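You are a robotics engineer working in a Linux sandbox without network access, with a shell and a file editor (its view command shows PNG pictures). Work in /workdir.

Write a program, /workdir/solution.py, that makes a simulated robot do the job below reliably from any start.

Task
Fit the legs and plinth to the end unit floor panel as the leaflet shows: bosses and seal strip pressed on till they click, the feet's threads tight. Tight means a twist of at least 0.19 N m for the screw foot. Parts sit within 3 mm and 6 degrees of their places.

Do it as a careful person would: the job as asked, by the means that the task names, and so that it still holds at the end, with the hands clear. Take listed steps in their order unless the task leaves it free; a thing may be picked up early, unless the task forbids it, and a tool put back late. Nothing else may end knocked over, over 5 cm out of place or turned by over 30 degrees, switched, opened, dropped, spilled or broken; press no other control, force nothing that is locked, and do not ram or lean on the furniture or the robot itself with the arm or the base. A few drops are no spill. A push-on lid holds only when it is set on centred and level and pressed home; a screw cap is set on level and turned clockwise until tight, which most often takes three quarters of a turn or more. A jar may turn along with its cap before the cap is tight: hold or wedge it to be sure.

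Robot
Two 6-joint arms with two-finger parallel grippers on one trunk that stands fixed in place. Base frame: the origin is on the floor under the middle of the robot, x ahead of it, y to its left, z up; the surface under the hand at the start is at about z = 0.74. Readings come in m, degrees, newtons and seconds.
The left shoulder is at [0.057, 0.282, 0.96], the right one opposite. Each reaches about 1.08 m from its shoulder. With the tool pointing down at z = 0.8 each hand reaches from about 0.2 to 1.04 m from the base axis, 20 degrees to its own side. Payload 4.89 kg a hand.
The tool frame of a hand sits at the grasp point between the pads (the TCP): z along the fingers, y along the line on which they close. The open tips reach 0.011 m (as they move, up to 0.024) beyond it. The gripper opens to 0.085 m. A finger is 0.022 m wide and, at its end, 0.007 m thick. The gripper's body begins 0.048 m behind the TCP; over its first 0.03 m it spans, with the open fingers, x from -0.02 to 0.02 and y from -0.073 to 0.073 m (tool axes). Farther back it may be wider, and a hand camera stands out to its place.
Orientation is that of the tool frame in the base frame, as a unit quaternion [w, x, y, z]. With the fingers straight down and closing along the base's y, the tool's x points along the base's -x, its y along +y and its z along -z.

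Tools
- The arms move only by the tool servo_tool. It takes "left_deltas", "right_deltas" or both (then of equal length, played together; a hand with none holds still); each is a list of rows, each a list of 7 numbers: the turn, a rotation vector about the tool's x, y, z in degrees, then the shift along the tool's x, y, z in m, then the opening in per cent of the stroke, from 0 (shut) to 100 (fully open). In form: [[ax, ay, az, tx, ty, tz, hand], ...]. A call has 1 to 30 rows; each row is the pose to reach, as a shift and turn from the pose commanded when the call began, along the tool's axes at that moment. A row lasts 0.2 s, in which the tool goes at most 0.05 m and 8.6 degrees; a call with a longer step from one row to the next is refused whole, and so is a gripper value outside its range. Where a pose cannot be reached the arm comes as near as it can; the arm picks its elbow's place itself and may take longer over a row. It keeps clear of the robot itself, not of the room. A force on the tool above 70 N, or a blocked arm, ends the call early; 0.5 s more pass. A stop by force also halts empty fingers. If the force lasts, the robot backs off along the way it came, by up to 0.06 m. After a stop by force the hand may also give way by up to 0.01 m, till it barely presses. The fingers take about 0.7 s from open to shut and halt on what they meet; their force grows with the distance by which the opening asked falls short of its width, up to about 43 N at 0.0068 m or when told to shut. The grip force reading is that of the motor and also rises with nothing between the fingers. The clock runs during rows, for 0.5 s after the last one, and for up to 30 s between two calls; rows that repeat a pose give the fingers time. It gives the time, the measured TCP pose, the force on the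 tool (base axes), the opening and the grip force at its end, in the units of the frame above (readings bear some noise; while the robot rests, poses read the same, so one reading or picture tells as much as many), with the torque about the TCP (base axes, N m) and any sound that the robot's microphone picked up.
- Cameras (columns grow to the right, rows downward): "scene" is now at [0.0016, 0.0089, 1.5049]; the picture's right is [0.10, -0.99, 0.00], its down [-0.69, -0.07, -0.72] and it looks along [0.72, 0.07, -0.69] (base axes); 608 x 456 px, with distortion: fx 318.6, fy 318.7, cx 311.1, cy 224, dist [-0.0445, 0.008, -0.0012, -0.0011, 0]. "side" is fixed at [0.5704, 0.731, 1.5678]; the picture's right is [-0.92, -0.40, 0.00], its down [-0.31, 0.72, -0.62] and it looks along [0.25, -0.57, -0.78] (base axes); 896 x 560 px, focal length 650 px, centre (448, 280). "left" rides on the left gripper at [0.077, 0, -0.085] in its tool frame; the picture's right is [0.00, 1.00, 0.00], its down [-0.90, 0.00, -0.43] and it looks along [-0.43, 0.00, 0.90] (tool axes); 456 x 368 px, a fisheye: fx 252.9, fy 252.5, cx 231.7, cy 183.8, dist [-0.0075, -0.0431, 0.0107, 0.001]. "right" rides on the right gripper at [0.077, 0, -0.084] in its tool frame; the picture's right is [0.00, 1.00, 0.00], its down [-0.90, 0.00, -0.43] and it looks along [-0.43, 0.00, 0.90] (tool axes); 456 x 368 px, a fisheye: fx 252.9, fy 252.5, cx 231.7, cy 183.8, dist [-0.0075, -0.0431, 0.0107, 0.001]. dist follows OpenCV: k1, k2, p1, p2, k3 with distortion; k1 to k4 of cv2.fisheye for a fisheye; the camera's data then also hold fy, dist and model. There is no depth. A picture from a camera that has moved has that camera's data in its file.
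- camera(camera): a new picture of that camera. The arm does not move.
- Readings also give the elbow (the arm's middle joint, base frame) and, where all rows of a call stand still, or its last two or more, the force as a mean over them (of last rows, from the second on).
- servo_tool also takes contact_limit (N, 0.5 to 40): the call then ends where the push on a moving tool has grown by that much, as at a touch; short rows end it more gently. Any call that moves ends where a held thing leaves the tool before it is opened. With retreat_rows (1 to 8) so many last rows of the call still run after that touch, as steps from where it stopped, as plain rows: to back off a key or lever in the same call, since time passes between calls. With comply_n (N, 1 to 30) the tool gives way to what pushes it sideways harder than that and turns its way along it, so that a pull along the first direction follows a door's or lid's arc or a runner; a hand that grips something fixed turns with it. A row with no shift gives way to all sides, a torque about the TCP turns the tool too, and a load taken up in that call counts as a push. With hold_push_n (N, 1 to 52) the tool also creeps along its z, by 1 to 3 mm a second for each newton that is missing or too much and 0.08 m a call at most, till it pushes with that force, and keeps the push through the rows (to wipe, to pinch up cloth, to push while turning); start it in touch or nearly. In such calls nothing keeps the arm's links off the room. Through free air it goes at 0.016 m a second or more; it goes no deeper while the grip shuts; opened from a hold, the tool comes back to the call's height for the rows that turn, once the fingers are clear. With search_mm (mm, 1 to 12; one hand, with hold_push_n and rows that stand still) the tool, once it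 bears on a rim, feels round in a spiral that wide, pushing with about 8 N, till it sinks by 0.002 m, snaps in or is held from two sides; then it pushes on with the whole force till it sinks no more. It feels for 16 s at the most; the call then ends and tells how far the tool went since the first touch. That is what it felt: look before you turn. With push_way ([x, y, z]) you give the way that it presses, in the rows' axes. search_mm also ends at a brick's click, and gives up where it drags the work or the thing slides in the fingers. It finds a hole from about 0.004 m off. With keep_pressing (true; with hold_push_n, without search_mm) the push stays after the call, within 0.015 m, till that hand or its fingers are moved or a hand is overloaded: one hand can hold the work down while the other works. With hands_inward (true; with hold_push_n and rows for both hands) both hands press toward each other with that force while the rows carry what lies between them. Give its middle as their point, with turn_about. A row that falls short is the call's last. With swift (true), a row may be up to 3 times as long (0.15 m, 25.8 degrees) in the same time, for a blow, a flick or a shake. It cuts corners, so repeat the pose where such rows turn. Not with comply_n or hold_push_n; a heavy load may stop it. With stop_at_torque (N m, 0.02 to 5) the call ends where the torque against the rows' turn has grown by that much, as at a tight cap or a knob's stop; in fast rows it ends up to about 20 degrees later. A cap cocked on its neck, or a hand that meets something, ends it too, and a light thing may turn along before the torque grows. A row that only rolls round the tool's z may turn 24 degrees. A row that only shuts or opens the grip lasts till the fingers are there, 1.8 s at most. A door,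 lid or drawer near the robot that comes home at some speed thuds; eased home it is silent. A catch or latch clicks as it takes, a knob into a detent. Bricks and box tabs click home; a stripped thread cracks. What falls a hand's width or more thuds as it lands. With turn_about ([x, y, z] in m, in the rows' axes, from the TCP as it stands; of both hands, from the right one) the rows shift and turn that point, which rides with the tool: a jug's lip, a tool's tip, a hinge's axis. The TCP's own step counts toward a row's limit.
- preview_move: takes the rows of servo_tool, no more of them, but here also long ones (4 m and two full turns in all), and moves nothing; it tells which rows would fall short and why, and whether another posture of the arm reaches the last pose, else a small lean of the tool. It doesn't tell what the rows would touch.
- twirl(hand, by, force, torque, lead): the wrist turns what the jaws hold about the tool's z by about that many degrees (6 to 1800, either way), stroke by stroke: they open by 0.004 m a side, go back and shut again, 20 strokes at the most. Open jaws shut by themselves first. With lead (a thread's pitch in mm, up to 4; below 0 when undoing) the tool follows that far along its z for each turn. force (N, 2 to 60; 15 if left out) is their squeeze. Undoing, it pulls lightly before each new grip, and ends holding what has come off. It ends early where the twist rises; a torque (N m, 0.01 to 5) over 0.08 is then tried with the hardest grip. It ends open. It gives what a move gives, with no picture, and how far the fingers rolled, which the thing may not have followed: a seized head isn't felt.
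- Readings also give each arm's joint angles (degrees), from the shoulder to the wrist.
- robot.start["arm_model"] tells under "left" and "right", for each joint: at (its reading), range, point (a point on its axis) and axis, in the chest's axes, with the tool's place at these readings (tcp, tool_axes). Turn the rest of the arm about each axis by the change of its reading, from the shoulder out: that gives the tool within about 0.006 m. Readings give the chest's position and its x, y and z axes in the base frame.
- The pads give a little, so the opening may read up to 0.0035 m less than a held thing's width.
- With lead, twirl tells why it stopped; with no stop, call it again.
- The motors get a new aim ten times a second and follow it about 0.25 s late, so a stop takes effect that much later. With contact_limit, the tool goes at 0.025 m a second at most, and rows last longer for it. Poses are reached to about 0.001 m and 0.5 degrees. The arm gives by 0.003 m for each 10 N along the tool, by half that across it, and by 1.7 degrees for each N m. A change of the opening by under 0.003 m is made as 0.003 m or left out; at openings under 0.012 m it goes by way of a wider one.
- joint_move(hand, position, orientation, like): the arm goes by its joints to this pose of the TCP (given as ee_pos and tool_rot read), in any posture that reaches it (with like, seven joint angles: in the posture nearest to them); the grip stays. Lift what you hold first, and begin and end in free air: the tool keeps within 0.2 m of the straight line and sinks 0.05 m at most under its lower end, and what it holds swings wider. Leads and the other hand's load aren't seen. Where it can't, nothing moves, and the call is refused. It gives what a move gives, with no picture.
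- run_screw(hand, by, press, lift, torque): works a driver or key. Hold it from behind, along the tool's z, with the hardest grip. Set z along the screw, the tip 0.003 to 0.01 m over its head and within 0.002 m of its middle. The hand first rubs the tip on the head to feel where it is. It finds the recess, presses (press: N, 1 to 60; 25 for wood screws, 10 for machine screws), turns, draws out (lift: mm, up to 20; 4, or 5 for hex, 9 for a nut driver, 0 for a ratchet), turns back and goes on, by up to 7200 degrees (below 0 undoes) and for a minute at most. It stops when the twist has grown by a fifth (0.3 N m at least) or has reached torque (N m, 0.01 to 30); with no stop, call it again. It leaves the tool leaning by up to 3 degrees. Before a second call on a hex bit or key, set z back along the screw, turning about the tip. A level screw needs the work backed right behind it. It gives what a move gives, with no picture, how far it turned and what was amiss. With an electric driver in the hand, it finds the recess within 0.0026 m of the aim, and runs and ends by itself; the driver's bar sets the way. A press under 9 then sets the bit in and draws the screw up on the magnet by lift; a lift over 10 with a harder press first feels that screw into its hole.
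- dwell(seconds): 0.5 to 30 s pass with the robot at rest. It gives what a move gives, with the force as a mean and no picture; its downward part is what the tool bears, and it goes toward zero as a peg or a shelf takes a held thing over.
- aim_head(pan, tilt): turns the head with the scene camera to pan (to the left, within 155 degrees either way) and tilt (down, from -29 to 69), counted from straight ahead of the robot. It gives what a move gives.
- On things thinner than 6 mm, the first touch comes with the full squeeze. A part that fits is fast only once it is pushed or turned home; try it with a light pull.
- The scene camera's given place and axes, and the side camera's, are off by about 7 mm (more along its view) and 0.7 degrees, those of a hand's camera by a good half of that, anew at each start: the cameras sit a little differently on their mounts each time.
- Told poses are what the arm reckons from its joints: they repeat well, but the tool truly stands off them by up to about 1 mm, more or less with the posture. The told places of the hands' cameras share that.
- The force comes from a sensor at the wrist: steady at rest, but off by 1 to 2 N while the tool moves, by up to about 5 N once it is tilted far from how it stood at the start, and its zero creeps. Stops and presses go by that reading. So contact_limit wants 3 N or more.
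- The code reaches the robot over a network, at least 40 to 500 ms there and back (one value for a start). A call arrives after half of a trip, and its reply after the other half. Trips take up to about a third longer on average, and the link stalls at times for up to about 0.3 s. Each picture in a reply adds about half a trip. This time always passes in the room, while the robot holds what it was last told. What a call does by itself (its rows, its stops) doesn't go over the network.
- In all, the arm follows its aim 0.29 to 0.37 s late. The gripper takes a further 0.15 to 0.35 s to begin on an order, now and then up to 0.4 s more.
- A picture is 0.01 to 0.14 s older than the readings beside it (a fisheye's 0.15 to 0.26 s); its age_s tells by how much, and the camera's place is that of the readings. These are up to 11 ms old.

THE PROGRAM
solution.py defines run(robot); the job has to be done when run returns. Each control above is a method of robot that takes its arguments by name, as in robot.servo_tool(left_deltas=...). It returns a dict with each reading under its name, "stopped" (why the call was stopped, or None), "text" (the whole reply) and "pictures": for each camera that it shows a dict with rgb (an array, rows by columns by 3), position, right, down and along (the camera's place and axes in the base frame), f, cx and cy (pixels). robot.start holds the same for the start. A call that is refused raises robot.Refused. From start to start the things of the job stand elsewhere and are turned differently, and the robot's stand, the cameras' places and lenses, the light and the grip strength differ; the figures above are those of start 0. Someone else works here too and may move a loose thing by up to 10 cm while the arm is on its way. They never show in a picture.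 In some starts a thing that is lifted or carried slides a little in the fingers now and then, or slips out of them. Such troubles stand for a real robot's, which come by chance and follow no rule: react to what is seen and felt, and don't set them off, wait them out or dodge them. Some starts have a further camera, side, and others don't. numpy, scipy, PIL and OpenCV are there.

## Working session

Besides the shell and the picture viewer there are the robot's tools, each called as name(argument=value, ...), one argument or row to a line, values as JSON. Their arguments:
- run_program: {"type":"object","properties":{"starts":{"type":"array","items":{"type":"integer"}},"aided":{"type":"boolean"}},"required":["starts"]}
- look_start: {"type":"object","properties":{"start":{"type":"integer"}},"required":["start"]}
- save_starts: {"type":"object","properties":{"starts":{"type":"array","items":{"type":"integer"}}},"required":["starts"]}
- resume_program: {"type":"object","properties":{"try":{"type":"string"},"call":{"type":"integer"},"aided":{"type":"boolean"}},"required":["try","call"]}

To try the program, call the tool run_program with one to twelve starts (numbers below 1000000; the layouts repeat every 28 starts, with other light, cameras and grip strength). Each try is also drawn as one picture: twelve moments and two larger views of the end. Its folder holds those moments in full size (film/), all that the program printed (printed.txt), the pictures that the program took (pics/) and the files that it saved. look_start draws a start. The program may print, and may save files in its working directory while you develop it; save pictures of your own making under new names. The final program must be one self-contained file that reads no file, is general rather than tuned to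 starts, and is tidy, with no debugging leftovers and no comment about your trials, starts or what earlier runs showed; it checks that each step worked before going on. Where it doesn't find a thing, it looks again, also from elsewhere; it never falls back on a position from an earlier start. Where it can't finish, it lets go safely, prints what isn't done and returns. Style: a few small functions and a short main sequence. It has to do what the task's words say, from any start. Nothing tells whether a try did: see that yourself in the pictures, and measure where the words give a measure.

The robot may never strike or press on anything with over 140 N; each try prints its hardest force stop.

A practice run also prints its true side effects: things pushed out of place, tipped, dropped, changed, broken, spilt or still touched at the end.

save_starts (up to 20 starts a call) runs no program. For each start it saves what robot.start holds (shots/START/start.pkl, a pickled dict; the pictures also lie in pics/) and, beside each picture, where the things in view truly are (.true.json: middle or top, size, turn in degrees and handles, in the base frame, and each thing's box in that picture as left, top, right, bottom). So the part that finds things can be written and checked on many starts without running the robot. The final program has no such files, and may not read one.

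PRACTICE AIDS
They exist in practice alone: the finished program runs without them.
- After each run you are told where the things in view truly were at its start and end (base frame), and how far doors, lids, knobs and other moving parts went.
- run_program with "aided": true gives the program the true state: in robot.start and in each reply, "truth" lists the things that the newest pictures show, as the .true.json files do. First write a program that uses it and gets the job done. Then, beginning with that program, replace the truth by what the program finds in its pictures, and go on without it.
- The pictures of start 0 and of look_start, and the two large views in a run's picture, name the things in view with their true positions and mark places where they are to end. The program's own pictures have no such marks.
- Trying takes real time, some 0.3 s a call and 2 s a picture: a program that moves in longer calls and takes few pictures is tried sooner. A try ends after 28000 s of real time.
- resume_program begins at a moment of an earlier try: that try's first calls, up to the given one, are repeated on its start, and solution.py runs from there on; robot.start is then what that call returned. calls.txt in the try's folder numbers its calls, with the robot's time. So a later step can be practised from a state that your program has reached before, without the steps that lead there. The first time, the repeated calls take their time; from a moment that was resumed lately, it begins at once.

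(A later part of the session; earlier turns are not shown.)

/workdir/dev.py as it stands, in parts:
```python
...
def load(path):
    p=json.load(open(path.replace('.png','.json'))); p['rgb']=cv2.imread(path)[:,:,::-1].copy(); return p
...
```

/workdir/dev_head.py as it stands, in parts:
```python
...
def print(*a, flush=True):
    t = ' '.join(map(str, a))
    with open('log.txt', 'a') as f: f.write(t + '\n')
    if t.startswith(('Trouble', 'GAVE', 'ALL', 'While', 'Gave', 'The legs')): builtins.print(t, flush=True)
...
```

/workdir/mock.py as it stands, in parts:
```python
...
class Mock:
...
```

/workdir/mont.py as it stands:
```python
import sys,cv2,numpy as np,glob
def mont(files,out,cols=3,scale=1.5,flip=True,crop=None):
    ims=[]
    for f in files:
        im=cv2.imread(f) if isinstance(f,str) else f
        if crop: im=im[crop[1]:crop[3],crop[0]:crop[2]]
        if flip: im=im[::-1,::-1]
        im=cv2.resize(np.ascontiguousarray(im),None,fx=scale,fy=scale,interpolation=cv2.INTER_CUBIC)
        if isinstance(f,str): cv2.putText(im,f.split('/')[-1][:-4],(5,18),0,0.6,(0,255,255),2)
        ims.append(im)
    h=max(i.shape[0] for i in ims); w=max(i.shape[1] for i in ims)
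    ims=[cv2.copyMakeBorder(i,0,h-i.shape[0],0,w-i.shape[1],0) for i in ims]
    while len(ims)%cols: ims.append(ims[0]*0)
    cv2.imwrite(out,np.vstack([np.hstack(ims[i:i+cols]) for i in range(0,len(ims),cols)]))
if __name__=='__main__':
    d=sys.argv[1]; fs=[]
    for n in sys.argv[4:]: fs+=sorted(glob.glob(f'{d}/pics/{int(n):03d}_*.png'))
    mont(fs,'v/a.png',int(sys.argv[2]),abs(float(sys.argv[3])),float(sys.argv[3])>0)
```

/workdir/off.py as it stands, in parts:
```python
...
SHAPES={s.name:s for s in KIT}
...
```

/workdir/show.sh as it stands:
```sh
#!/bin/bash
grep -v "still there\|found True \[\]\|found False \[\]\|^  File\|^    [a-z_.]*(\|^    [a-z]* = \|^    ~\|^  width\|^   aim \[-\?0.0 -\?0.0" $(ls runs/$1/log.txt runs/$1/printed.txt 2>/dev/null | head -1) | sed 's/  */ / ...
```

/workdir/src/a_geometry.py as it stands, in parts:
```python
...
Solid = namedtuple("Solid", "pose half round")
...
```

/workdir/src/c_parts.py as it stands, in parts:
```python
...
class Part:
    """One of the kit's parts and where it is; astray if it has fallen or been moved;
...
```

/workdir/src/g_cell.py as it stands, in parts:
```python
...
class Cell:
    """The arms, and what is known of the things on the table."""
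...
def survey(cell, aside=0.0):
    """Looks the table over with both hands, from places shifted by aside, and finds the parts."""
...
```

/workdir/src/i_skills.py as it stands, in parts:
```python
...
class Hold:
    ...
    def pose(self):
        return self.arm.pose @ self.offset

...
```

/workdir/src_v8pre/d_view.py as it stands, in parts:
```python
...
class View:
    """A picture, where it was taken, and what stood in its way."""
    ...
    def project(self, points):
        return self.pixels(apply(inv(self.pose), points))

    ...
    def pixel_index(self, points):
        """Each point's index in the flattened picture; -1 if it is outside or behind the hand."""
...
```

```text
Traceback (most recent call last):
  File "solution.py", line 2065, in run
    attempt(cell, *todo[i][1:]); save(cell, todo[i][0], i + 1)
    ~~~~~~~^^^^^^^^^^^^^^^^^^^^
  File "solution.py", line 1918, in attempt
    return step(cell, *arguments)
  File "solution.py", line 1715, in fit_part
    goal = enter(cell, hold, inv(cell.panel.pose) @ goal)
  File "solution.py", line 1648, in enter
    goal = hold.part.pose = line_up(cell, hold, seat)
                            ~~~~~~~^^^^^^^^^^^^^^^^^^
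  File "solution.py", line 1633, in line_up
    goal, view = carry(cell, hold, goal, over)
                 ~~~~~^^^^^^^^^^^^^^^^^^^^^^^^
  File "solution.py", line 1388, in carry
    view, slid = inspect(cell, hold)
                 ~~~~~~~^^^^^^^^^^^^
  File "solution.py", line 1367, in inspect
    log("  k%d held %.2f" % (keep("held", view, parts=dump(cell), index=cell.parts.index(hold.part), nominal=tool @ hold.taken, pose=hold.pose, tool=tool), 0), mm(hold.offset @ inv(hold.taken)), true_of(cell, shape, hold.pose), "SLID" * slid)
                                                                                                                                                                                                                                    ~~~~~~~^~~~~~
TypeError: can't multiply sequence by non-int of type 'numpy.bool'

start 130: the program crashed; ended at 139 s after 51 calls; force stops 0; side effects: unit boss is still touched; picture: runs/032_start130/film.png
truly, at the start (base frame, m): end unit floor panel middle [0.796, 0.039, 0.749], turned -92.0 degrees; leg tube middle [0.684, 0.367, 0.805], turned -90.0 degrees; leg tube middle [0.684, 0.283, 0.805], turned -90.0 degrees; leg tube middle [0.658, 0.426, 0.805], turned 137.0 degrees; leg tube middle [0.625, 0.362, 0.805], turned 6.0 degrees; plinth peg ring middle [0.718, -0.256, 0.755], turned -13.0 degrees; plinth peg ring middle [0.641, -0.205, 0.755], turned -18.0 degrees; notched plinth board middle [0.975, -0.05, 0.816], turned -90.0 degrees; plinth vent grille middle [0.965, 0.167, 0.765], turned -91.0 degrees; leg boss middle [0.854, 0.367, 0.768], turned -90.0 degrees; screw foot middle [0.769, -0.165, 0.761], turned 91.0 degrees; leg boss middle [0.777, 0.425, 0.762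], turned 83.0 degrees; screw foot middle [0.831, -0.377, 0.761], turned -118.0 degrees; leg boss middle [0.975, 0.426, 0.762], turned -18.0 degrees; screw foot middle [0.906, -0.213, 0.761], turned -90.0 degrees; leg boss middle [0.936, 0.283, 0.768], turned -90.0 degrees
truly, at the end (base frame, m): end unit floor panel middle [0.796, 0.039, 0.749], turned -92.0 degrees; leg tube middle [0.684, 0.367, 0.805], turned -90.0 degrees; leg tube middle [0.684, 0.283, 0.805], turned -90.0 degrees; leg tube middle [0.658, 0.426, 0.805], turned 137.0 degrees; leg tube middle [0.625, 0.362, 0.805], turned 6.0 degrees; plinth peg ring middle [0.718, -0.256, 0.755], turned -13.0 degrees; plinth peg ring middle [0.641, -0.205, 0.755], turned -18.0 degrees; notched plinth board middle [0.975, -0.05, 0.816], turned -90.0 degrees; plinth vent grille middle [0.965, 0.167, 0.765], turned -91.0 degrees; leg boss middle [0.854, 0.367, 0.768], turned -90.0 degrees; screw foot middle [0.769, -0.165, 0.761], turned 91.0 degrees; leg boss middle [0.777, 0.425, 0.762], turned 83.0 degrees; screw foot middle [0.831, -0.377, 0.761], turned -118.0 degrees; leg boss middle [0.975, 0.426, 0.762], turned -18.0 degrees; screw foot middle [0.906, -0.213, 0.761], turned -90.0 degrees; leg boss middle [0.833, 0.142, 0.794], turned -107.0 degrees
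Traceback (most recent call last):
  File "solution.py", line 2065, in run
    attempt(cell, *todo[i][1:]); save(cell, todo[i][0], i + 1)
    ~~~~~~~^^^^^^^^^^^^^^^^^^^^
  File "solution.py", line 1918, in attempt
    return step(cell, *arguments)
  File "solution.py", line 1715, in fit_part
    goal = enter(cell, hold, inv(cell.panel.pose) @ goal)
  File "solution.py", line 1648, in enter
    goal = hold.part.pose = line_up(cell, hold, seat)
                            ~~~~~~~^^^^^^^^^^^^^^^^^^
  File "solution.py", line 1633, in line_up
    goal, view = carry(cell, hold, goal, over)
                 ~~~~~^^^^^^^^^^^^^^^^^^^^^^^^
  File "solution.py", line 1388, in carry
    view, slid = inspect(cell, hold)
                 ~~~~~~~^^^^^^^^^^^^
  File "solution.py", line 1367, in inspect
    log("  k%d held %.2f" % (keep("held", view, parts=dump(cell), index=cell.parts.index(hold.part), nominal=tool @ hold.taken, pose=hold.pose, tool=tool), 0), mm(hold.offset @ inv(hold.taken)), true_of(cell, shape, hold.pose), "SLID" * slid)
                                                                                                                                                                                                                                    ~~~~~~~^~~~~~
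TypeError: can't multiply sequence by non-int of type 'numpy.bool'

start 131: the program crashed; ended at 131 s after 51 calls; force stops 0; side effects: unit boss is still touched; picture: runs/032_start131/film.png
truly, at the start (base frame, m): end unit floor panel middle [0.798, 0.157, 0.749], turned -91.0 degrees; leg tube middle [0.632, 0.412, 0.805], turned 67.0 degrees; leg tube middle [0.684, 0.383, 0.805], turned -90.0 degrees; leg tube middle [0.769, 0.52, 0.805], turned -6.0 degrees; leg tube middle [0.691, 0.524, 0.805], turned 13.0 degrees; plinth peg ring middle [0.735, -0.086, 0.755], turned 17.0 degrees; plinth peg ring middle [0.632, -0.225, 0.755], turned 64.0 degrees; notched plinth board middle [0.975, 0.05, 0.816], turned -90.0 degrees; plinth vent grille middle [0.979, 0.274, 0.765], turned -80.0 degrees; leg boss middle [0.854, 0.467, 0.768], turned -90.0 degrees; screw foot middle [0.824, -0.113, 0.761], turned -90.0 degrees; leg boss middle [0.854, 0.383, 0.768], turned -90.0 degrees; screw foot middle [0.751, -0.24, 0.761], turned -34.0 degrees; leg boss middle [0.936, 0.467, 0.768], turned -90.0 degrees; screw foot middle [0.906, -0.113, 0.761], turned -90.0 degrees; leg boss middle [0.936, 0.383, 0.768], turned -90.0 degrees
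truly, at the end (base frame, m): end unit floor panel middle [0.798, 0.157, 0.749], turned -91.0 degrees; leg tube middle [0.632, 0.412, 0.805], turned 67.0 degrees; leg tube middle [0.684, 0.383, 0.805], turned -90.0 degrees; leg tube middle [0.769, 0.52, 0.805], turned -6.0 degrees; leg tube middle [0.691, 0.524, 0.805], turned 13.0 degrees; plinth peg ring middle [0.735, -0.086, 0.755], turned 17.0 degrees; plinth peg ring middle [0.632, -0.225, 0.755], turned 64.0 degrees; notched plinth board middle [0.975, 0.05, 0.816], turned -90.0 degrees; plinth vent grille middle [0.979, 0.274, 0.765], turned -80.0 degrees; leg boss middle [0.834, 0.262, 0.793], turned -109.0 degrees; screw foot middle [0.824, -0.113, 0.761], turned -90.0 degrees; leg boss middle [0.854, 0.383, 0.768], turned -90.0 degrees; screw foot middle [0.751, -0.24, 0.761], turned -34.0 degrees; leg boss middle [0.936, 0.467, 0.768], turned -90.0 degrees; screw foot middle [0.906, -0.113, 0.761], turned -90.0 degrees; leg boss middle [0.936, 0.383, 0.768], turned -90.0 degrees
Traceback (most recent call last):
  File "solution.py", line 2065, in run
    attempt(cell, *todo[i][1:]); save(cell, todo[i][0], i + 1)
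    ~~~~~~~^^^^^^^^^^^^^^^^^^^^
  File "solution.py", line 1918, in attempt
    return step(cell, *arguments)
  File "solution.py", line 1715, in fit_part
    goal = enter(cell, hold, inv(cell.panel.pose) @ goal)
  File "solution.py", line 1648, in enter
    goal = hold.part.pose = line_up(cell, hold, seat)
                            ~~~~~~~^^^^^^^^^^^^^^^^^^
  File "solution.py", line 1633, in line_up
    goal, view = carry(cell, hold, goal, over)
                 ~~~~~^^^^^^^^^^^^^^^^^^^^^^^^
  File "solution.py", line 1388, in carry
    view, slid = inspect(cell, hold)
                 ~~~~~~~^^^^^^^^^^^^
  File "solution.py", line 1367, in inspect
    log("  k%d held %.2f" % (keep("held", view, parts=dump(cell), index=cell.parts.index(hold.part), nominal=tool @ hold.taken, pose=hold.pose, tool=tool), 0), mm(hold.offset @ inv(hold.taken)), true_of(cell, shape, hold.pose), "SLID" * slid)
                                                                                                                                                                                                                                    ~~~~~~~^~~~~~
TypeError: can't multiply sequence by non-int of type 'numpy.bool'
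```

```bash
cd /workdir && sed -i 's/"SLID" \* slid)/"SLID" * int(slid))/' src/i_skills.py && ./build.sh main4.py && grep -v "lies\|channel" drop5.txt | tail -n +20; tail -n +30 over.txt | cut -c1-150
```

```text
  astray seal strip 1.04 [659 95 740] 0
  astray peg ring 1.00 [782 -67 740] 0
  astray peg ring 0.98 [698 -175 740] 0
  astray leg boss 0.96 [909 353 769] 0
  astray leg tube 0.92 [667 320 758] 0
  astray screw foot 0.90 [719 -6 800] 180
  astray leg boss 0.81 [882 217 767] 11
  found vent grille 0.55 [920 207 740] 0
== 0 940 s
  > seal strip [0.659 0.095 0.747] tilt 0 
  > peg ring [ 0.773 -0.06   0.754] tilt 0 err [ 0. -0.  1.] true tilt 0
  > peg ring [ 0.694 -0.186  0.754] tilt 0 err [ 0. -0.  1.] true tilt 0
  > leg boss [0.909 0.353 0.779] tilt 0 err [ 0. -1. -0.] true tilt 0
  > leg tube [0.667 0.32  0.823] tilt 0 err [ 0. -0. -0.] true tilt 0
  > screw foot [ 0.719 -0.006  0.779] tilt 179 err [-0.  0. -0.] true tilt 180
  > leg boss [0.883 0.218 0.777] tilt 10 err [-1. -0.  2.] true tilt 0
  > vent grille [0.92  0.207 0.765] tilt 0 err [ 16.  -1. -14.] true tilt 90
   MISSED plinth vent grille [0.936, 0.206, 0.751] 90
   MISSED screw foot [0.862, -0.095, 0.768] 90
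5 peg ring 90  [ 0.69 -0.25] direct XXX park XXX give left w12 lean15 cost 0.7 -> w66 r40:6.9 angle 128 gap 7 at [0.7  0.   0.98] 12+7 s
5 screw foot 135  [ 0.94 -0.32] direct XXX park XXX give right w20 lean30 cost 0.6 -> w55 l0:0.0 angle 105 gap 12 at [ 0.71 -0.02  0.98] 3+6 s
5 screw foot 57  [ 0.9  -0.35] direct r20:0.8 1+0 s
5 leg boss 106 panel [0.88 0.14] direct XXX park XXX give left w58 lean1 cost 0.0 -> w41 r0:0.1 angle 105 gap 19 at [0.71 0.01 0.99] 3+5 s
5 leg boss 66 panel [0.79 0.12] direct l-10:0.8 1+0 s
5 seal strip 90  [0.65 0.03] direct XXX park XXX give left w14 lean15 cost 1.7 -> w21 r-20:1.1 angle 95 gap 20 at [ 0.73 -0.    1.  ] 2+14 s
5 leg tube 90  [0.78 0.33] direct XXX park XXX give left w33 lean0 cost 0.0 -> w33 r0:0.0 angle 90 gap 24 at [0.73 0.07 0.94] 4+4 s
9 screw foot 180  [ 0.79 -0.14] direct XXX park XXX give right w20 lean15 cost 1.0 -> w55 l-50:3.9 angle 121 gap 16 at [ 0.71 -0.02  1.  ] 3+19 s
9 vent grille 90  [0.97 0.15] direct XXX park XXX give XXX 34+6 s
9 peg ring 164  [ 0.7  -0.12] direct XXX park XXX give right w41 lean44 cost 1.2 -> w66 l45:3.8 angle 111 gap 11 at [ 0.7  -0.01  1.  ] 17+9 s
9 leg boss 180 panel [0.84 0.19] direct XXX park XXX give right w58 lean45 cost 1.2 -> w41 l-30:1.8 angle 116 gap 15 at [ 0.7  -0.01  0.99] 4+21 s
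9 seal strip 180  [0.66 0.04] direct XXX park XXX give left w21 lean30 cost 3.7 -> w21 r-40:2.3 angle 110 gap 52 at [ 0.7  -0.    1.04] 8+271 s
9 peg ring 90  [ 0.68 -0.19] direct l45:3.7 5+0 s
9 screw foot 135  [ 0.8 -0.1] direct XXX park XXX give right w20 lean11 cost 1.1 -> w55 l-30:1.6 angle 116 gap 17 at [ 0.7  -0.02  0.99] 68+196 s
9 screw foot 57  [ 0.77 -0.11] direct l-20:0.9 16+0 s
9 leg boss 106  [0.85 0.37] direct XXX park XXX give left w58 lean1 cost 0.3 -> w41 r-20:0.7 angle 104 gap 19 at [0.7  0.01 0.99] 117+104 s
9 leg boss 66  [0.84 0.34] direct XXX park XXX give left w58 lean28 cost 1.3 -> w41 r-20:0.7 angle 90 gap 15 at [0.71 0.01 0.99] 106+63 s
9 seal strip 90  [0.7  0.11] direct XXX park XXX give XXX 6+41 s
9 leg tube 90  [0.75 0.33] direct XXX park XXX give left w33 lean15 cost 0.2 -> w33 r-30:1.0 angle 103 gap 53 at [0.77 0.04 0.98] 14+10 s
```

run_program(
  starts=[116,121],
  aided=true,
)

```text
start 116: the program ran to its end; ended at 848 s after 394 calls; force stops 1, the hardest at 70 N; side effects: unit tube on the floor; picture: runs/033_start116/film.png
truly, at the start (base frame, m): end unit floor panel middle [0.8, 0.15, 0.749], turned -90.0 degrees; leg tube middle [0.86, 0.53, 0.805], turned -79.0 degrees; leg tube middle [0.684, 0.383, 0.805], turned -90.0 degrees; leg tube middle [0.74, 0.532, 0.805], turned 51.0 degrees; leg tube middle [0.631, 0.442, 0.805], turned -109.0 degrees; plinth peg ring middle [0.674, -0.039, 0.755], turned -95.0 degrees; plinth peg ring middle [0.728, -0.149, 0.755], turned 34.0 degrees; notched plinth board middle [0.975, 0.05, 0.816], turned -90.0 degrees; plinth vent grille middle [0.978, 0.272, 0.765], turned 87.0 degrees; leg boss middle [0.854, 0.467, 0.768], turned -90.0 degrees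; screw foot middle [0.862, -0.05, 0.761], turned 163.0 degrees; leg boss middle [0.763, 0.38, 0.768], turned 24.0 degrees; screw foot middle [0.811, -0.261, 0.761], turned 18.0 degrees; leg boss middle [0.936, 0.467, 0.768], turned -90.0 degrees; screw foot middle [0.964, -0.235, 0.761], turned 129.0 degrees; leg boss middle [0.936, 0.383, 0.768], turned -90.0 degrees
truly, at the end (base frame, m): end unit floor panel middle [0.799, 0.15, 0.749], turned -90.0 degrees; leg tube middle [0.832, 0.045, 0.828], turned -177.0 degrees; leg tube middle [0.832, 0.255, 0.828], turned -101.0 degrees; leg tube middle [0.738, 0.256, 0.828], turned -45.0 degrees; leg tube middle [0.458, 0.462, 0.017], turned -97.0 degrees; plinth peg ring middle [0.674, -0.039, 0.755], turned -95.0 degrees; plinth peg ring middle [0.728, -0.149, 0.755], turned 34.0 degrees; notched plinth board middle [0.975, 0.05, 0.816], turned -90.0 degrees; plinth vent grille middle [0.978, 0.272, 0.765], turned 87.0 degrees; leg boss middle [0.738, 0.045, 0.769], turned -152.0 degrees; screw foot middle [0.862, -0.05, 0.761], turned 163.0 degrees; leg boss middle [0.738, 0.255, 0.769], turned -106.0 degrees; screw foot middle [0.811, -0.261, 0.761], turned 18.0 degrees; leg boss middle [0.833, 0.255, 0.769], turned -107.0 degrees; screw foot middle [0.964, -0.235, 0.761], turned 129.0 degrees; leg boss middle [0.833, 0.045, 0.769], turned -94.0 degrees
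Trouble: the leg tube is not in the fingers
Trouble: no leg tube was found that a hand can bring to its place
Trouble: the right arm was stopped: stopped in row 15 (right hand): the force on the tool passed its limit at 70 N (the readings are from after the stop); the commanded pose is now the measured one
Trouble: no leg tube was found that a hand can bring to its place
Trouble: no leg tube was found that a hand can bring to its place
Trouble: no leg tube was found that a hand can bring to its place
GAVE UP no leg tube was found that a hand can bring to its place

start 121: the program ran to its end; ended at 1407 s after 616 calls; force stops 0; side effects: none; picture: runs/033_start121/film.png
truly, at the start (base frame, m): end unit floor panel middle [0.805, 0.065, 0.749], turned -97.0 degrees; leg tube middle [0.71, 0.422, 0.805], turned -165.0 degrees; leg tube middle [0.684, 0.283, 0.805], turned -90.0 degrees; leg tube middle [0.764, 0.42, 0.805], turned 99.0 degrees; leg tube middle [0.605, 0.336, 0.805], turned 98.0 degrees; plinth peg ring middle [0.634, -0.199, 0.755], turned -35.0 degrees; plinth peg ring middle [0.664, -0.29, 0.755], turned 169.0 degrees; notched plinth board middle [0.975, -0.05, 0.816], turned -90.0 degrees; plinth vent grille middle [0.958, 0.179, 0.765], turned -98.0 degrees; leg boss middle [0.854, 0.367, 0.768], turned -90.0 degrees; screw foot middle [0.771, -0.183, 0.761], turned -154.0 degrees; leg boss middle [0.854, 0.283, 0.768], turned -90.0 degrees; screw foot middle [0.756, -0.338, 0.761], turned 45.0 degrees; leg boss middle [0.936, 0.367, 0.768], turned -90.0 degrees; screw foot middle [0.863, -0.163, 0.761], turned 75.0 degrees; leg boss middle [0.936, 0.283, 0.768], turned -90.0 degrees
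truly, at the end (base frame, m): end unit floor panel middle [0.804, 0.065, 0.749], turned -97.0 degrees; leg tube middle [0.755, 0.177, 0.828], turned 147.0 degrees; leg tube middle [0.85, 0.167, 0.828], turned -103.0 degrees; leg tube middle [0.73, -0.031, 0.828], turned -1.0 degrees; leg tube middle [0.826, -0.043, 0.828], turned 78.0 degrees; plinth peg ring middle [0.839, -0.045, 0.806], turned -97.0 degrees; plinth peg ring middle [0.863, 0.166, 0.806], turned -96.0 degrees; notched plinth board middle [0.887, 0.055, 0.828], turned -96.0 degrees; plinth vent grille middle [0.958, 0.202, 0.761], turned -50.0 degrees; leg boss middle [0.85, 0.166, 0.769], turned -103.0 degrees; screw foot middle [0.771, -0.183, 0.761], turned -154.0 degrees; leg boss middle [0.825, -0.043, 0.769], turned -108.0 degrees; screw foot middle [0.756, -0.338, 0.761], turned 45.0 degrees; leg boss middle [0.731, -0.032, 0.769], turned -112.0 degrees; screw foot middle [0.863, -0.163, 0.761], turned 75.0 degrees; leg boss middle [0.755, 0.177, 0.769], turned -91.0 degrees
Trouble: the leg boss is not in the fingers
Trouble: the peg ring is not in the fingers
Trouble: the peg ring is not where it was
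Trouble: the vent grille is not in the fingers
Trouble: no vent grille was found that a hand can bring to its place
Trouble: the vent grille is not where it was
Trouble: no vent grille was found that a hand can bring to its place
Trouble: the vent grille is not where it was
GAVE UP the vent grille is not where it was
```

```bash
cd /workdir; pkill -f t_drop5; grep -v "lies\|channel" drop5.txt | tail -n +40 | grep -v astray; ./show.sh 033_start116 150 | grep -A200 DROP | grep -v "touch\|home\|assembly\|after\|saved" | head -70
```

```text
  found screw foot 0.51 [754 -263 740] 0
== 2 829 s
  > seal strip [ 0.664 -0.014  0.747] tilt 0 
  > leg boss [0.851 0.082 0.779] tilt 0 err [ 0.  0. -0.] true tilt 0
  > peg ring [ 0.666 -0.226  0.757] tilt 90 err [-1.  1. -1.] true tilt 90
  > leg tube [0.887 0.284 0.823] tilt 0 err [-0.  0. -0.] true tilt 0
  > peg ring [ 0.733 -0.426  0.764] tilt 20 err [ -2.   3. -16.] true tilt 164
  > leg boss [ 0.934 -0.053  0.766] tilt 105 err [-0. -0.  0.] true tilt 106
  > screw foot [ 0.754 -0.263  0.761] tilt 0 err [152. -50.  -0.] true tilt 0
   MISSED plinth vent grille [0.8, -0.204, 0.769] 89
  found screw foot 0.49 [909 -297 740] 0
  found vent grille 0.63 [971 285 740] 0
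== 7 559 s
  > seal strip [ 0.632 -0.097  0.747] tilt 0 
  > peg ring [ 0.817 -0.298  0.754] tilt 0 err [-0. -0.  1.] true tilt 0
  > screw foot [ 0.753 -0.293  0.761] tilt 179 err [-1. -1. -0.] true tilt 180
  > leg boss [0.936 0.455 0.779] tilt 0 err [-1. -0. -0.] true tilt 0
  > leg boss [0.829 0.337 0.774] tilt 66 err [-1.  0. -2.] true tilt 67
  > leg tube [0.714 0.169 0.823] tilt 0 err [-1. -0. -0.] true tilt 0
  > screw foot [ 0.909 -0.297  0.761] tilt 0 err [-157.    3.    0.] true tilt 180
  > vent grille [0.971 0.285 0.765] tilt 0 err [-2. -0.  0.] true tilt 0
   MISSED screw foot [0.769, -0.078, 0.759] 57
== 8 584 s
  > peg ring [ 0.676 -0.087  0.754] tilt 0 err [ 1. -0.  1.] true tilt 0
  > seal strip [0.668 0.147 0.747] tilt 0 
  > leg boss [0.797 0.332 0.768] tilt 0 err [ 1.  0. -0.] true tilt 0
  > screw foot [0.818 0.038 0.779] tilt 0 err [ 1.  0. -0.] true tilt 0
  > leg boss [0.935 0.083 0.766] tilt 106 err [1. 1. 0.] true tilt 106
  > vent grille [0.964 0.262 0.751] tilt 89 err [ 1.  1. -0.] true tilt 90
  > leg tube [0.74  0.167 0.774] tilt 89 err [1. 0. 1.] true tilt 90
   MISSED screw foot [0.866, -0.042, 0.759] 57
  found vent grille 0.60 [964 80 741] 0
== 15 611 s
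  > screw foot [ 0.692 -0.384  0.761] tilt 179 err [-1. -0. -0.] true tilt 180
  > peg ring [ 0.783 -0.125  0.772] tilt 0 err [-1. -0.  1.] true tilt 0
  > leg boss [0.796 0.246 0.78 ] tilt 25 err [-0. -0.  0.] true tilt 26
  > peg ring [ 0.734 -0.233  0.757] tilt 90 err [-0. -1. -1.] true tilt 90
  > seal strip [ 0.893 -0.065  0.765] tilt 0 
  > leg tube [0.819 0.092 0.823] tilt 0 err [-1. -1. -0.] true tilt 0
  > leg boss [0.857 0.141 0.771] tilt 65 err [-1. -1.  2.] true tilt 64
  > vent grille [0.964 0.08  0.766] tilt 0 err [ 12.  -2. -15.] true tilt 90
DROP leg tube from [646.8 427.4 783.8] row 1 14
 #149 301s servo_tool {} heard: thud
Trouble: the leg tube is not in the fingers
 lies leg tube 0.43 0.42 [852.6 267.5 807.9] 90 92
 lies leg tube 0.52 0.56 [741.4 554.8 815.2] 0 3
 lies leg tube 0.55 0.54 [961.9 -302.9 755.6] 90 91
k22 reach leg tube left cost 0.1 lean 0 score 0.75 moved [-0.4 -0.4 0 0 0 0] at [860.0 529.2 740.1] | true [ 0. 0.8 -0.1] tilt 0/0
 k23 held 0.00 [-1.8 -0.1 0 -0.4 0 0] | true [-0.1 0.4 -0.5] tilt 0/0 
k26 reach leg tube left cost 0.1 lean 0 score 0.77 moved [0.2 -0.9 0.1 0 0 0] at [740.1 531.1 740.2] | true [-0.1 0.9 -0.2] tilt 0/0
 k27 held 0.00 [-1.7 -0.5 20.6 2.1 0.2 -0.1] | true [-1. 0. 0.2] tilt 2/2 SLID
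 k28 held 0.00 [0 0.4 0 -0.1 0.2 0] | true [-0.6 0.6 0.7] tilt 0/0 
Trouble: no leg tube was found that a hand can bring to its place
 lies leg tube 0.63 0.54 [961.6 -304.9 753.3] 90 87
 lies leg tube 0.47 0.49 [743.5 271.8 823.0] 90 92
 lies leg tube 0.45 0.45 [916.3 -231.6 805.0] 90 90
 astray leg tube 0.63 [1027.4 -305.5 756.0] 90
 check leg tube | true none
 #280 580s servo_tool {} stops so far: 1, the hardest at 70 N
 #283 584s servo_tool {} stops so far: 1, the hardest at 70 N
 #284 587s servo_tool {} stops so far: 1, the hardest at 70 N
 #287 590s servo_tool {} stops so far: 1, the hardest at 70 N
 #290 594s servo_tool {} stops so far: 1, the hardest at 70 N
 #293 599s servo_tool {} stops so far: 1, the hardest at 70 N
 #296 603s servo_tool {} stops so far: 1, the hardest at 70 N
 #299 609s servo_tool {} stops so far: 1, the hardest at 70 N
 #302 613s servo_tool {} stops so far: 1, the hardest at 70 N
 #303 616s servo_tool {} stops so far: 1, the hardest at 70 N
 #306 619s servo_tool {} stops so far: 1, the hardest at 70 N
 #309 624s servo_tool {} stops so far: 1, the hardest at 70 N
 #312 628s servo_tool {} stops so far: 1, the hardest at 70 N
 #315 634s servo_tool {} stops so far: 1, the hardest at 70 N
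 lies leg tube 0.54 0.53 [751.4 291.2 802.3] 0 1
 lies leg tube 0.49 0.50 [933.7 -284.6 823.8] 90 95
 lies leg tube 0.62 0.66 [873.5 63.7 763.2] 90 88
 lies leg tube 0.45 0.45 [1032.5 -241.0 808.0] 0 1
Trouble: no leg tube was found that a hand can bring to its place
 #318 668s servo_tool {} stops so far: 1, the hardest at 70 N
 #321 672s servo_tool {} stops so far: 1, the hardest at 70 N
 #322 675s servo_tool {} stops so far: 1, the hardest at 70 N
 #325 678s servo_tool {} stops so far: 1, the hardest at 70 N
 #328 682s servo_tool {} stops so far: 1, the hardest at 70 N
 #331 687s servo_tool {} stops so far: 1, the hardest at 70 N
 #334 691s servo_tool {} stops so far: 1, the hardest at 70 N
 #337 697s servo_tool {} stops so far: 1, the hardest at 70 N
 #340 701s servo_tool {} stops so far: 1, the hardest at 70 N
 #341 704s servo_tool {} stops so far: 1, the hardest at 70 N
 #344 707s servo_tool {} stops so far: 1, the hardest at 70 N
 #347 712s servo_tool {} stops so far: 1, the hardest at 70 N
 #350 716s servo_tool {} stops so far: 1, the hardest at 70 N
 #353 722s servo_tool {} stops so far: 1, the hardest at 70 N
 lies leg tube 0.54 0.55 [962.5 -305.5 754.5] 90 88
 lies leg tube 0.50 0.50 [747.0 285.2 802.6] 0 1
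 lies leg tube 0.43 0.42 [951.5 562.0 807.7] 0 2
 lies leg tube 0.47 0.47 [1015.5 -236.9 806.4] 90 89
Trouble: no leg tube was found that a hand can bring to its place
 #356 756s servo_tool {} stops so far: 1, the hardest at 70 N
 #359 760s servo_tool {} stops so far: 1, the hardest at 70 N
 #360 763s servo_tool {} stops so far: 1, the hardest at 70 N
 #363 768s servo_tool {} stops so far: 1, the hardest at 70 N
 #366 772s servo_tool {} stops so far: 1, the hardest at 70 N
 #369 778s servo_tool {} stops so far: 1, the hardest at 70 N
 #372 782s servo_tool {} stops so far: 1, the hardest at 70 N
 #375 788s servo_tool {} stops so far: 1, the hardest at 70 N
 #378 792s servo_tool {} stops so far: 1, the hardest at 70 N
 #379 795s servo_tool {} stops so far: 1, the hardest at 70 N
 #382 798s servo_tool {} stops so far: 1, the hardest at 70 N
 #385 803s servo_tool {} stops so far: 1, the hardest at 70 N
 #388 807s servo_tool {} stops so far: 1, the hardest at 70 N
 #391 813s servo_tool {} stops so far: 1, the hardest at 70 N
 lies leg tube 0.64 0.66 [742.4 268.5 802.2] 0 2
```

```bash
cd /workdir && ./show.sh 033_start121 170 | grep -A200 DROP | grep -v "touch\|home\|assembly\|after\|saved\|heard" | awk '/DROP/{c=25} /grille/{c=3} c-->0' | head -110
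```

```text
DROP leg boss from [923.4 316.7 886.7] row 5 18
Trouble: the leg boss is not in the fingers
 lies leg boss 1.02 1.02 [914.6 286.8 779.3] 0 1
 lies leg boss 0.54 0.54 [700.0 413.1 784.2] 66 66
 lies leg boss 0.52 0.52 [980.1 -394.2 784.6] 106 110
 lies leg boss 0.55 0.56 [764.0 428.6 768.4] 86 87
 astray leg boss 1.02 [914.6 286.8 769.0] 0
 check leg boss | true [ 0.4 -0.8 -0.3] tilt 0/0
k15 reach leg boss left cost 0.1 lean 0 score 0.76 moved [0.5 -0.1 0.1 0 0 0] at [915.0 286.8 769.1] | true [-0. -0.8 -0.4] tilt 0/0
 k16 held 0.00 [0.1 0.4 0 -0.5 -1.1 0] | true [ 0.1 -0.1 0.1] tilt 0/1 
k19 reach leg tube left cost 0 lean 0 score 0.82 moved [0.1 0.2 0 0 0 0] at [683.4 283.6 739.9] | true [ 0.6 -0.6 0.1] tilt 0/0
 k20 held 0.00 [0.3 1.1 0 0.5 -0.7 0] | true [ 0. -0.7 0.5] tilt 1/0 
k23 reach leg tube left cost 0.1 lean 9 score 0.78 moved [0.3 0.5 0 0 0 0] at [604.7 336.5 740.2] | true [ 0.3 -0.5 -0.2] tilt 0/0
 k24 held 0.00 [0 0.9 0 0.6 -0.5 -0.2] | true [ 0.2 -0.4 -0.2] tilt 1/1 
k27 reach leg tube left cost 1.5 lean 19 score 0.72 moved [0.6 0.2 0 0 0 0] at [709.4 422.2 740.3] | true [ 0.6 -0.2 -0.3] tilt 0/0
 k28 held 0.00 [-0.2 0.7 0 0.3 -0.1 -0.2] | true [ 0.1 -0.8 -0. ] tilt 0/0 
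k31 reach leg tube left cost 0.1 lean 0 score 0.76 moved [0.2 -0.6 0 0 0 0] at [763.1 419.8 740.1] | true [ 0.9 0.2 -0.1] tilt 0/0
 k32 held 0.00 [1.0 0.7 0 0.4 -0.6 0] | true [-0.1 -0.3 0. ] tilt 0/0 
k35 reach peg ring right cost 5.9 lean 39 score 0.74 moved [1.6 -0.3 -0.1 0 0 -0.3] at [627.7 -208.8 741.3] | true [-0.7 -0. -0.3] yaw 0 tilt 0/0
DROP peg ring from [628.0 -209.1 819.3] row 2 18
Trouble: the peg ring is not in the fingers
k36 reach peg ring right cost 6.1 lean 0 score 0.00 moved [1.7 0.7 0 0 0 -1.0] at [666.8 -277.3 741.6] | true none
Trouble: the peg ring is not where it was
 lies peg ring 1.00 1.00 [729.4 -241.8 749.1] 0 0
 lies peg ring 0.72 0.53 [628.4 -211.8 749.3] 0 4
 lies peg ring 0.44 0.45 [628.8 -172.4 768.3] 164 166
 astray peg ring 1.00 [729.6 -231.7 740.0] 0
 check peg ring | true [ 1.7 -0.3 1. ] yaw 0 tilt 0/0
k37 reach peg ring left cost 5.1 lean 39 score 0.77 moved [1.9 -0.9 0.1 0 0 0.2] at [731.5 -232.6 740.1] | true [-0.3 0.7 0.9] yaw -0 tilt 0/0
 k38 held 0.00 [0.4 -0.3 0 0.6 0.8 0.6] | true [-0.2 -0.8 1.4] yaw -0 tilt 1/1 
 aim [0.1 1.0]
 aim [-0.1 -1.0]
 aim [-1.0 0.1]
k41 reach peg ring right cost 6.9 lean 49 score 0.69 moved [2.3 -0.5 -0.1 0 0 0] at [620.7 -212.2 741.5] | true [-0.5 0.1 -0.5] yaw -0 tilt 0/0
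 k42 held 0.00 [-1.7 0.1 1.2 -0.6 1.8 0.4] | true [0.4 1. 2.8] yaw 0 tilt 0/1 SLID
 k43 held 0.00 [0.4 -0.1 0 0.1 -1.4 0.1] | true [0.3 1. 2.6] yaw -0 tilt 1/1 
k46 reach plinth board right cost 1.1 lean 30 score 0.71 moved [0.5 -0.2 0 0 0 0] at [981.7 -49.1 745.6] | true [ 1.3 -0.9 0.4] yaw -0 tilt 0/0
 k47 held 0.00 [-0.1 0.2 0 0.8 0.9 0.1] | true [ 2.1 -1.3 -0.3] yaw -0 tilt 0/0 
k50 reach vent grille left cost 5.5 lean 31 score 0.85 moved [-0.4 -0.6 0 0 0 0.2] at [957.6 178.9 738.9] | true [0.4 0.1 1.1] yaw 0 tilt 0/0
 #446 972s servo_tool {} stopped in row 2 (left hand): the held thing left the tool; the commanded pose is now the measured one 
DROP vent grille from [959.7 196.2 818.7] row 2 10
Trouble: the vent grille is not in the fingers
 lies vent grille 0.62 0.63 [941.7 197.3 764.5] 90 90
 found vent grille 0.56 [957.8 202.5 740.0] 0
Trouble: no vent grille was found that a hand can bring to its place
k51 reach vent grille left cost 13.6 lean 27 score 0.44 moved [-4.0 -1.6 0 0 0 2.6] at [957.2 203.2 740.0] | true [ 0.8 -1.2 -4. ] yaw -14 tilt 97/0
Trouble: the vent grille is not where it was
Trouble: no vent grille was found that a hand can bring to its place
k52 reach vent grille left cost 15.7 lean 27 score 0.42 moved [2.2 -4.7 0 0 0 -0.1] at [963.1 200.8 740.0] | true [-5.1 1.2 -4. ] yaw -9 tilt 97/0
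Trouble: the vent grille is not where it was
GAVE UP the vent grille is not where it was
```

```bash
cd /workdir && pkill -f t_over; ./show.sh 033_start116 250 | grep -B3 -A1 "passed its limit" | head; ls runs/033_start121/survey*; cat > t_fall.py <<'EOF'
from t_drop import *
import off
def load2(path):
    d=pickle.load(open(path,'rb'))
    views=[View(l,m,[Solid(*b) for b in bl]) for l,m,bl in d['views']]
    from mock import Mock
    cell=Cell(Mock(0)); cell.furniture=[Solid(*s) for s in d['furniture']]
    for n,T,f in d['parts']: p=Part(SHAPES[n],T); p.fitted=f; cell.parts.append(p)
    return cell,views,list(d['truth'].values())
def crops(views,c,n=4,r=.06,size=220):
    out=[]; c=np.array(c)
    vs=sorted([v for v in views if v.pixel_index(c[None])[0]>=0],key=lambda v:np.linalg.norm(v.pose[:3,3]-c))[:n]
    for v in vs:
        u=v.project(c[None])[0]; h=r/np.linalg.norm(v.pose[:3,3]-c)*253
        im=(255*(np.asarray(v.lens['rgb'])[:,:,::-1]/255.)**.7).astype(np.uint8); k=size/(2*h)
        out.append(cv2.warpAffine(im,np.array([[k,0,size/2-k*u[0]],[0,k,size/2-k*u[1]]]),(size,size),flags=cv2.INTER_CUBIC))
    return np.hstack(out+[np.zeros((size,size,3),np.uint8)]*(n-len(out)))
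if __name__=='__main__':
    rows=[]
    for path,name,tl in [('031_start0/survey.pkl','grille',90),('031_start2/survey.pkl','grille',89),('031_start15/survey.pkl','grille',90),(sorted(glob.glob('runs/033_start121/survey*'))[2][5:],'grille',97),('031_start7/survey.pkl','foot',57),('031_start8/survey.pkl','foot',57),('031_start0/survey.pkl','foot',90),('031_start2/survey.pkl','ring',164)]:
        cell,views,truth=load2('runs/'+path); t=[t for t in truth if name in t['name'] and abs(t['tilt']-tl)<2][0]; print(path,t['centre'],t['yaw'],t['tilt'])
        rows.append(crops(views,t['centre'],4,size=170))
    cv2.imwrite('v/a.png',np.hstack([np.vstack(rows[:4]),np.vstack(rows[4:])]))
EOF
python3 t_fall.py
```

```text
 lies leg tube 0.45 0.45 [916.3 -231.6 805.0] 90 90
 astray leg tube 0.63 [1027.4 -305.5 756.0] 90
 check leg tube | true none
 #279 577s servo_tool {} stopped in row 15 (right hand): the force on the tool passed its limit at 70 N (the readings are from after the stop); the commanded pose is now the measured one stops so far: 1, the hardest at 70 N
Trouble: the right arm was stopped: stopped in row 15 (right hand): the force on the tool passed its limit at 70 N (the readings are from after the stop); the commanded pose is now the measured one
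 #280 580s servo_tool {} stops so far: 1, the hardest at 70 N
runs/033_start121/survey_153.pkl
runs/033_start121/survey_312.pkl
runs/033_start121/survey_354.pkl
runs/033_start121/survey_490.pkl
runs/033_start121/survey_528.pkl
runs/033_start121/survey_572.pkl
runs/033_start121/survey_610.pkl
031_start0/survey.pkl [0.936, 0.206, 0.751] -97.0 90
031_start2/survey.pkl [0.8, -0.204, 0.769] 39.0 89
031_start15/survey.pkl [0.976, 0.078, 0.751] -93.0 90Traceback (most recent call last):
  File "/workdir/t_fall.py", line 21, in <module>
    cell,views,truth=load2('runs/'+path); t=[t for t in truth if name in t['name'] and abs(t['tilt']-tl)<2][0]; print(path,t['centre'],t['yaw'],t['tilt'])
                                            ~~~~~~~~~~~~~~~~~~~~~~~~~~~~~~~~~~~~~~~~~~~~~~~~~~~~~~~~~~~~~~~^^^
IndexError: list index out of range
```

View /workdir/v/a.png

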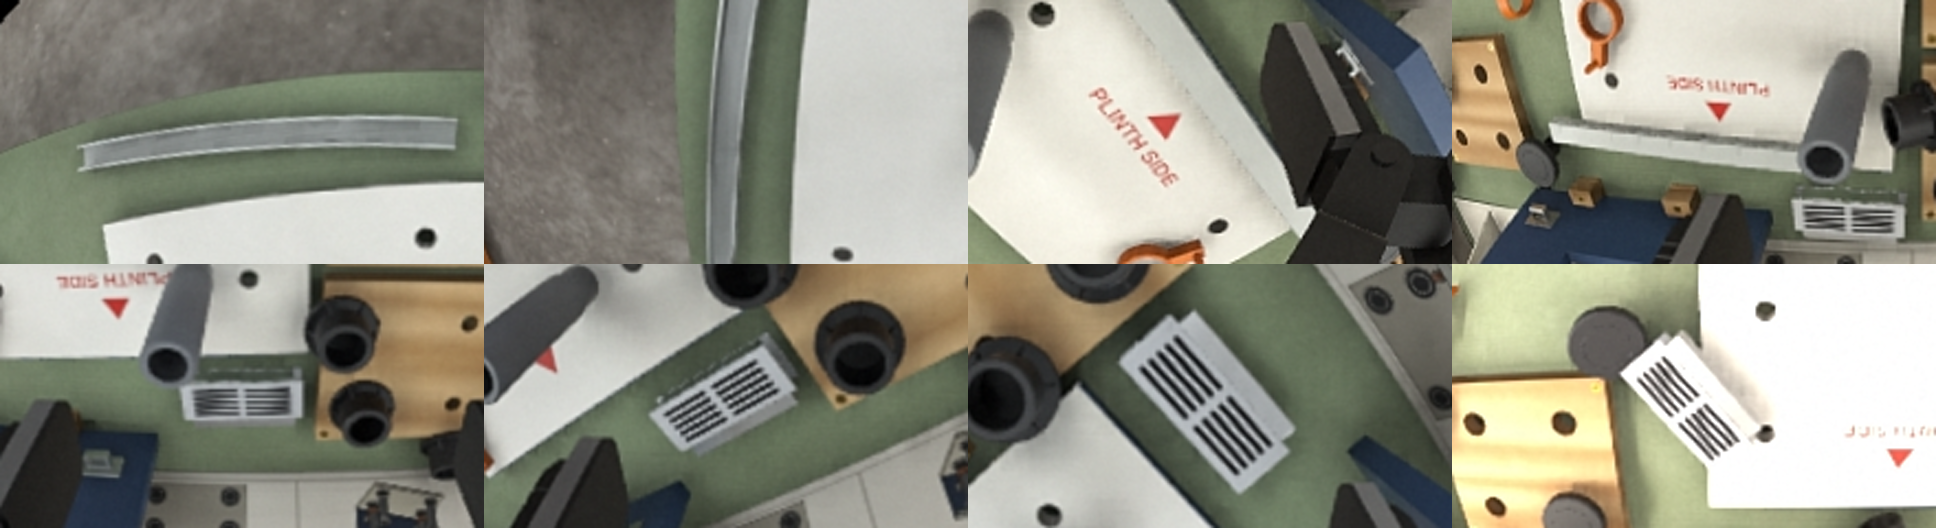

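```bash
cd /workdir && sed -i "s/\[2\]\[5:\]/[3][5:]/" t_fall.py && python3 t_fall.py; sed -n 277,281p runs/033_start116/calls.txt | cut -c1-300; ls runs/033_start116/film/ runs/033_start116/pics | head -40
```

```text
031_start0/survey.pkl [0.936, 0.206, 0.751] -97.0 90
031_start2/survey.pkl [0.8, -0.204, 0.769] 39.0 89
031_start15/survey.pkl [0.976, 0.078, 0.751] -93.0 90
033_start121/survey_490.pkl [0.958, 0.202, 0.761] -50.0 97
031_start7/survey.pkl [0.769, -0.078, 0.759] -69.0 57
031_start8/survey.pkl [0.866, -0.042, 0.759] -76.0 57
031_start0/survey.pkl [0.862, -0.095, 0.768] -146.0 90
031_start2/survey.pkl [0.731, -0.423, 0.748] -137.0 164
277 541.9 s camera
278 573.3 s servo_tool
279 577.2 s servo_tool
280 579.8 s servo_tool
281 580.8 s dwell
runs/033_start116/film/:
00_0s.png
01_28s.png
02_59s.png
03_117s.png
04_150s.png
05_193s.png
06_239s.png
07_302s.png
08_405s.png
09_535s.png
10_704s.png
11_848s.png

runs/033_start116/pics:
000_left.json
000_left.png
000_right.json
000_right.png
000_scene.json
000_scene.png
000_side.json
000_side.png
004_right.json
004_right.png
010_left.json
010_left.png
014_left.json
014_left.png
018_left.json
018_left.png
022_left.json
022_left.png
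025_left.json
025_left.png
029_left.json
029_left.png
034_right.json
034_right.png
037_right.json
```

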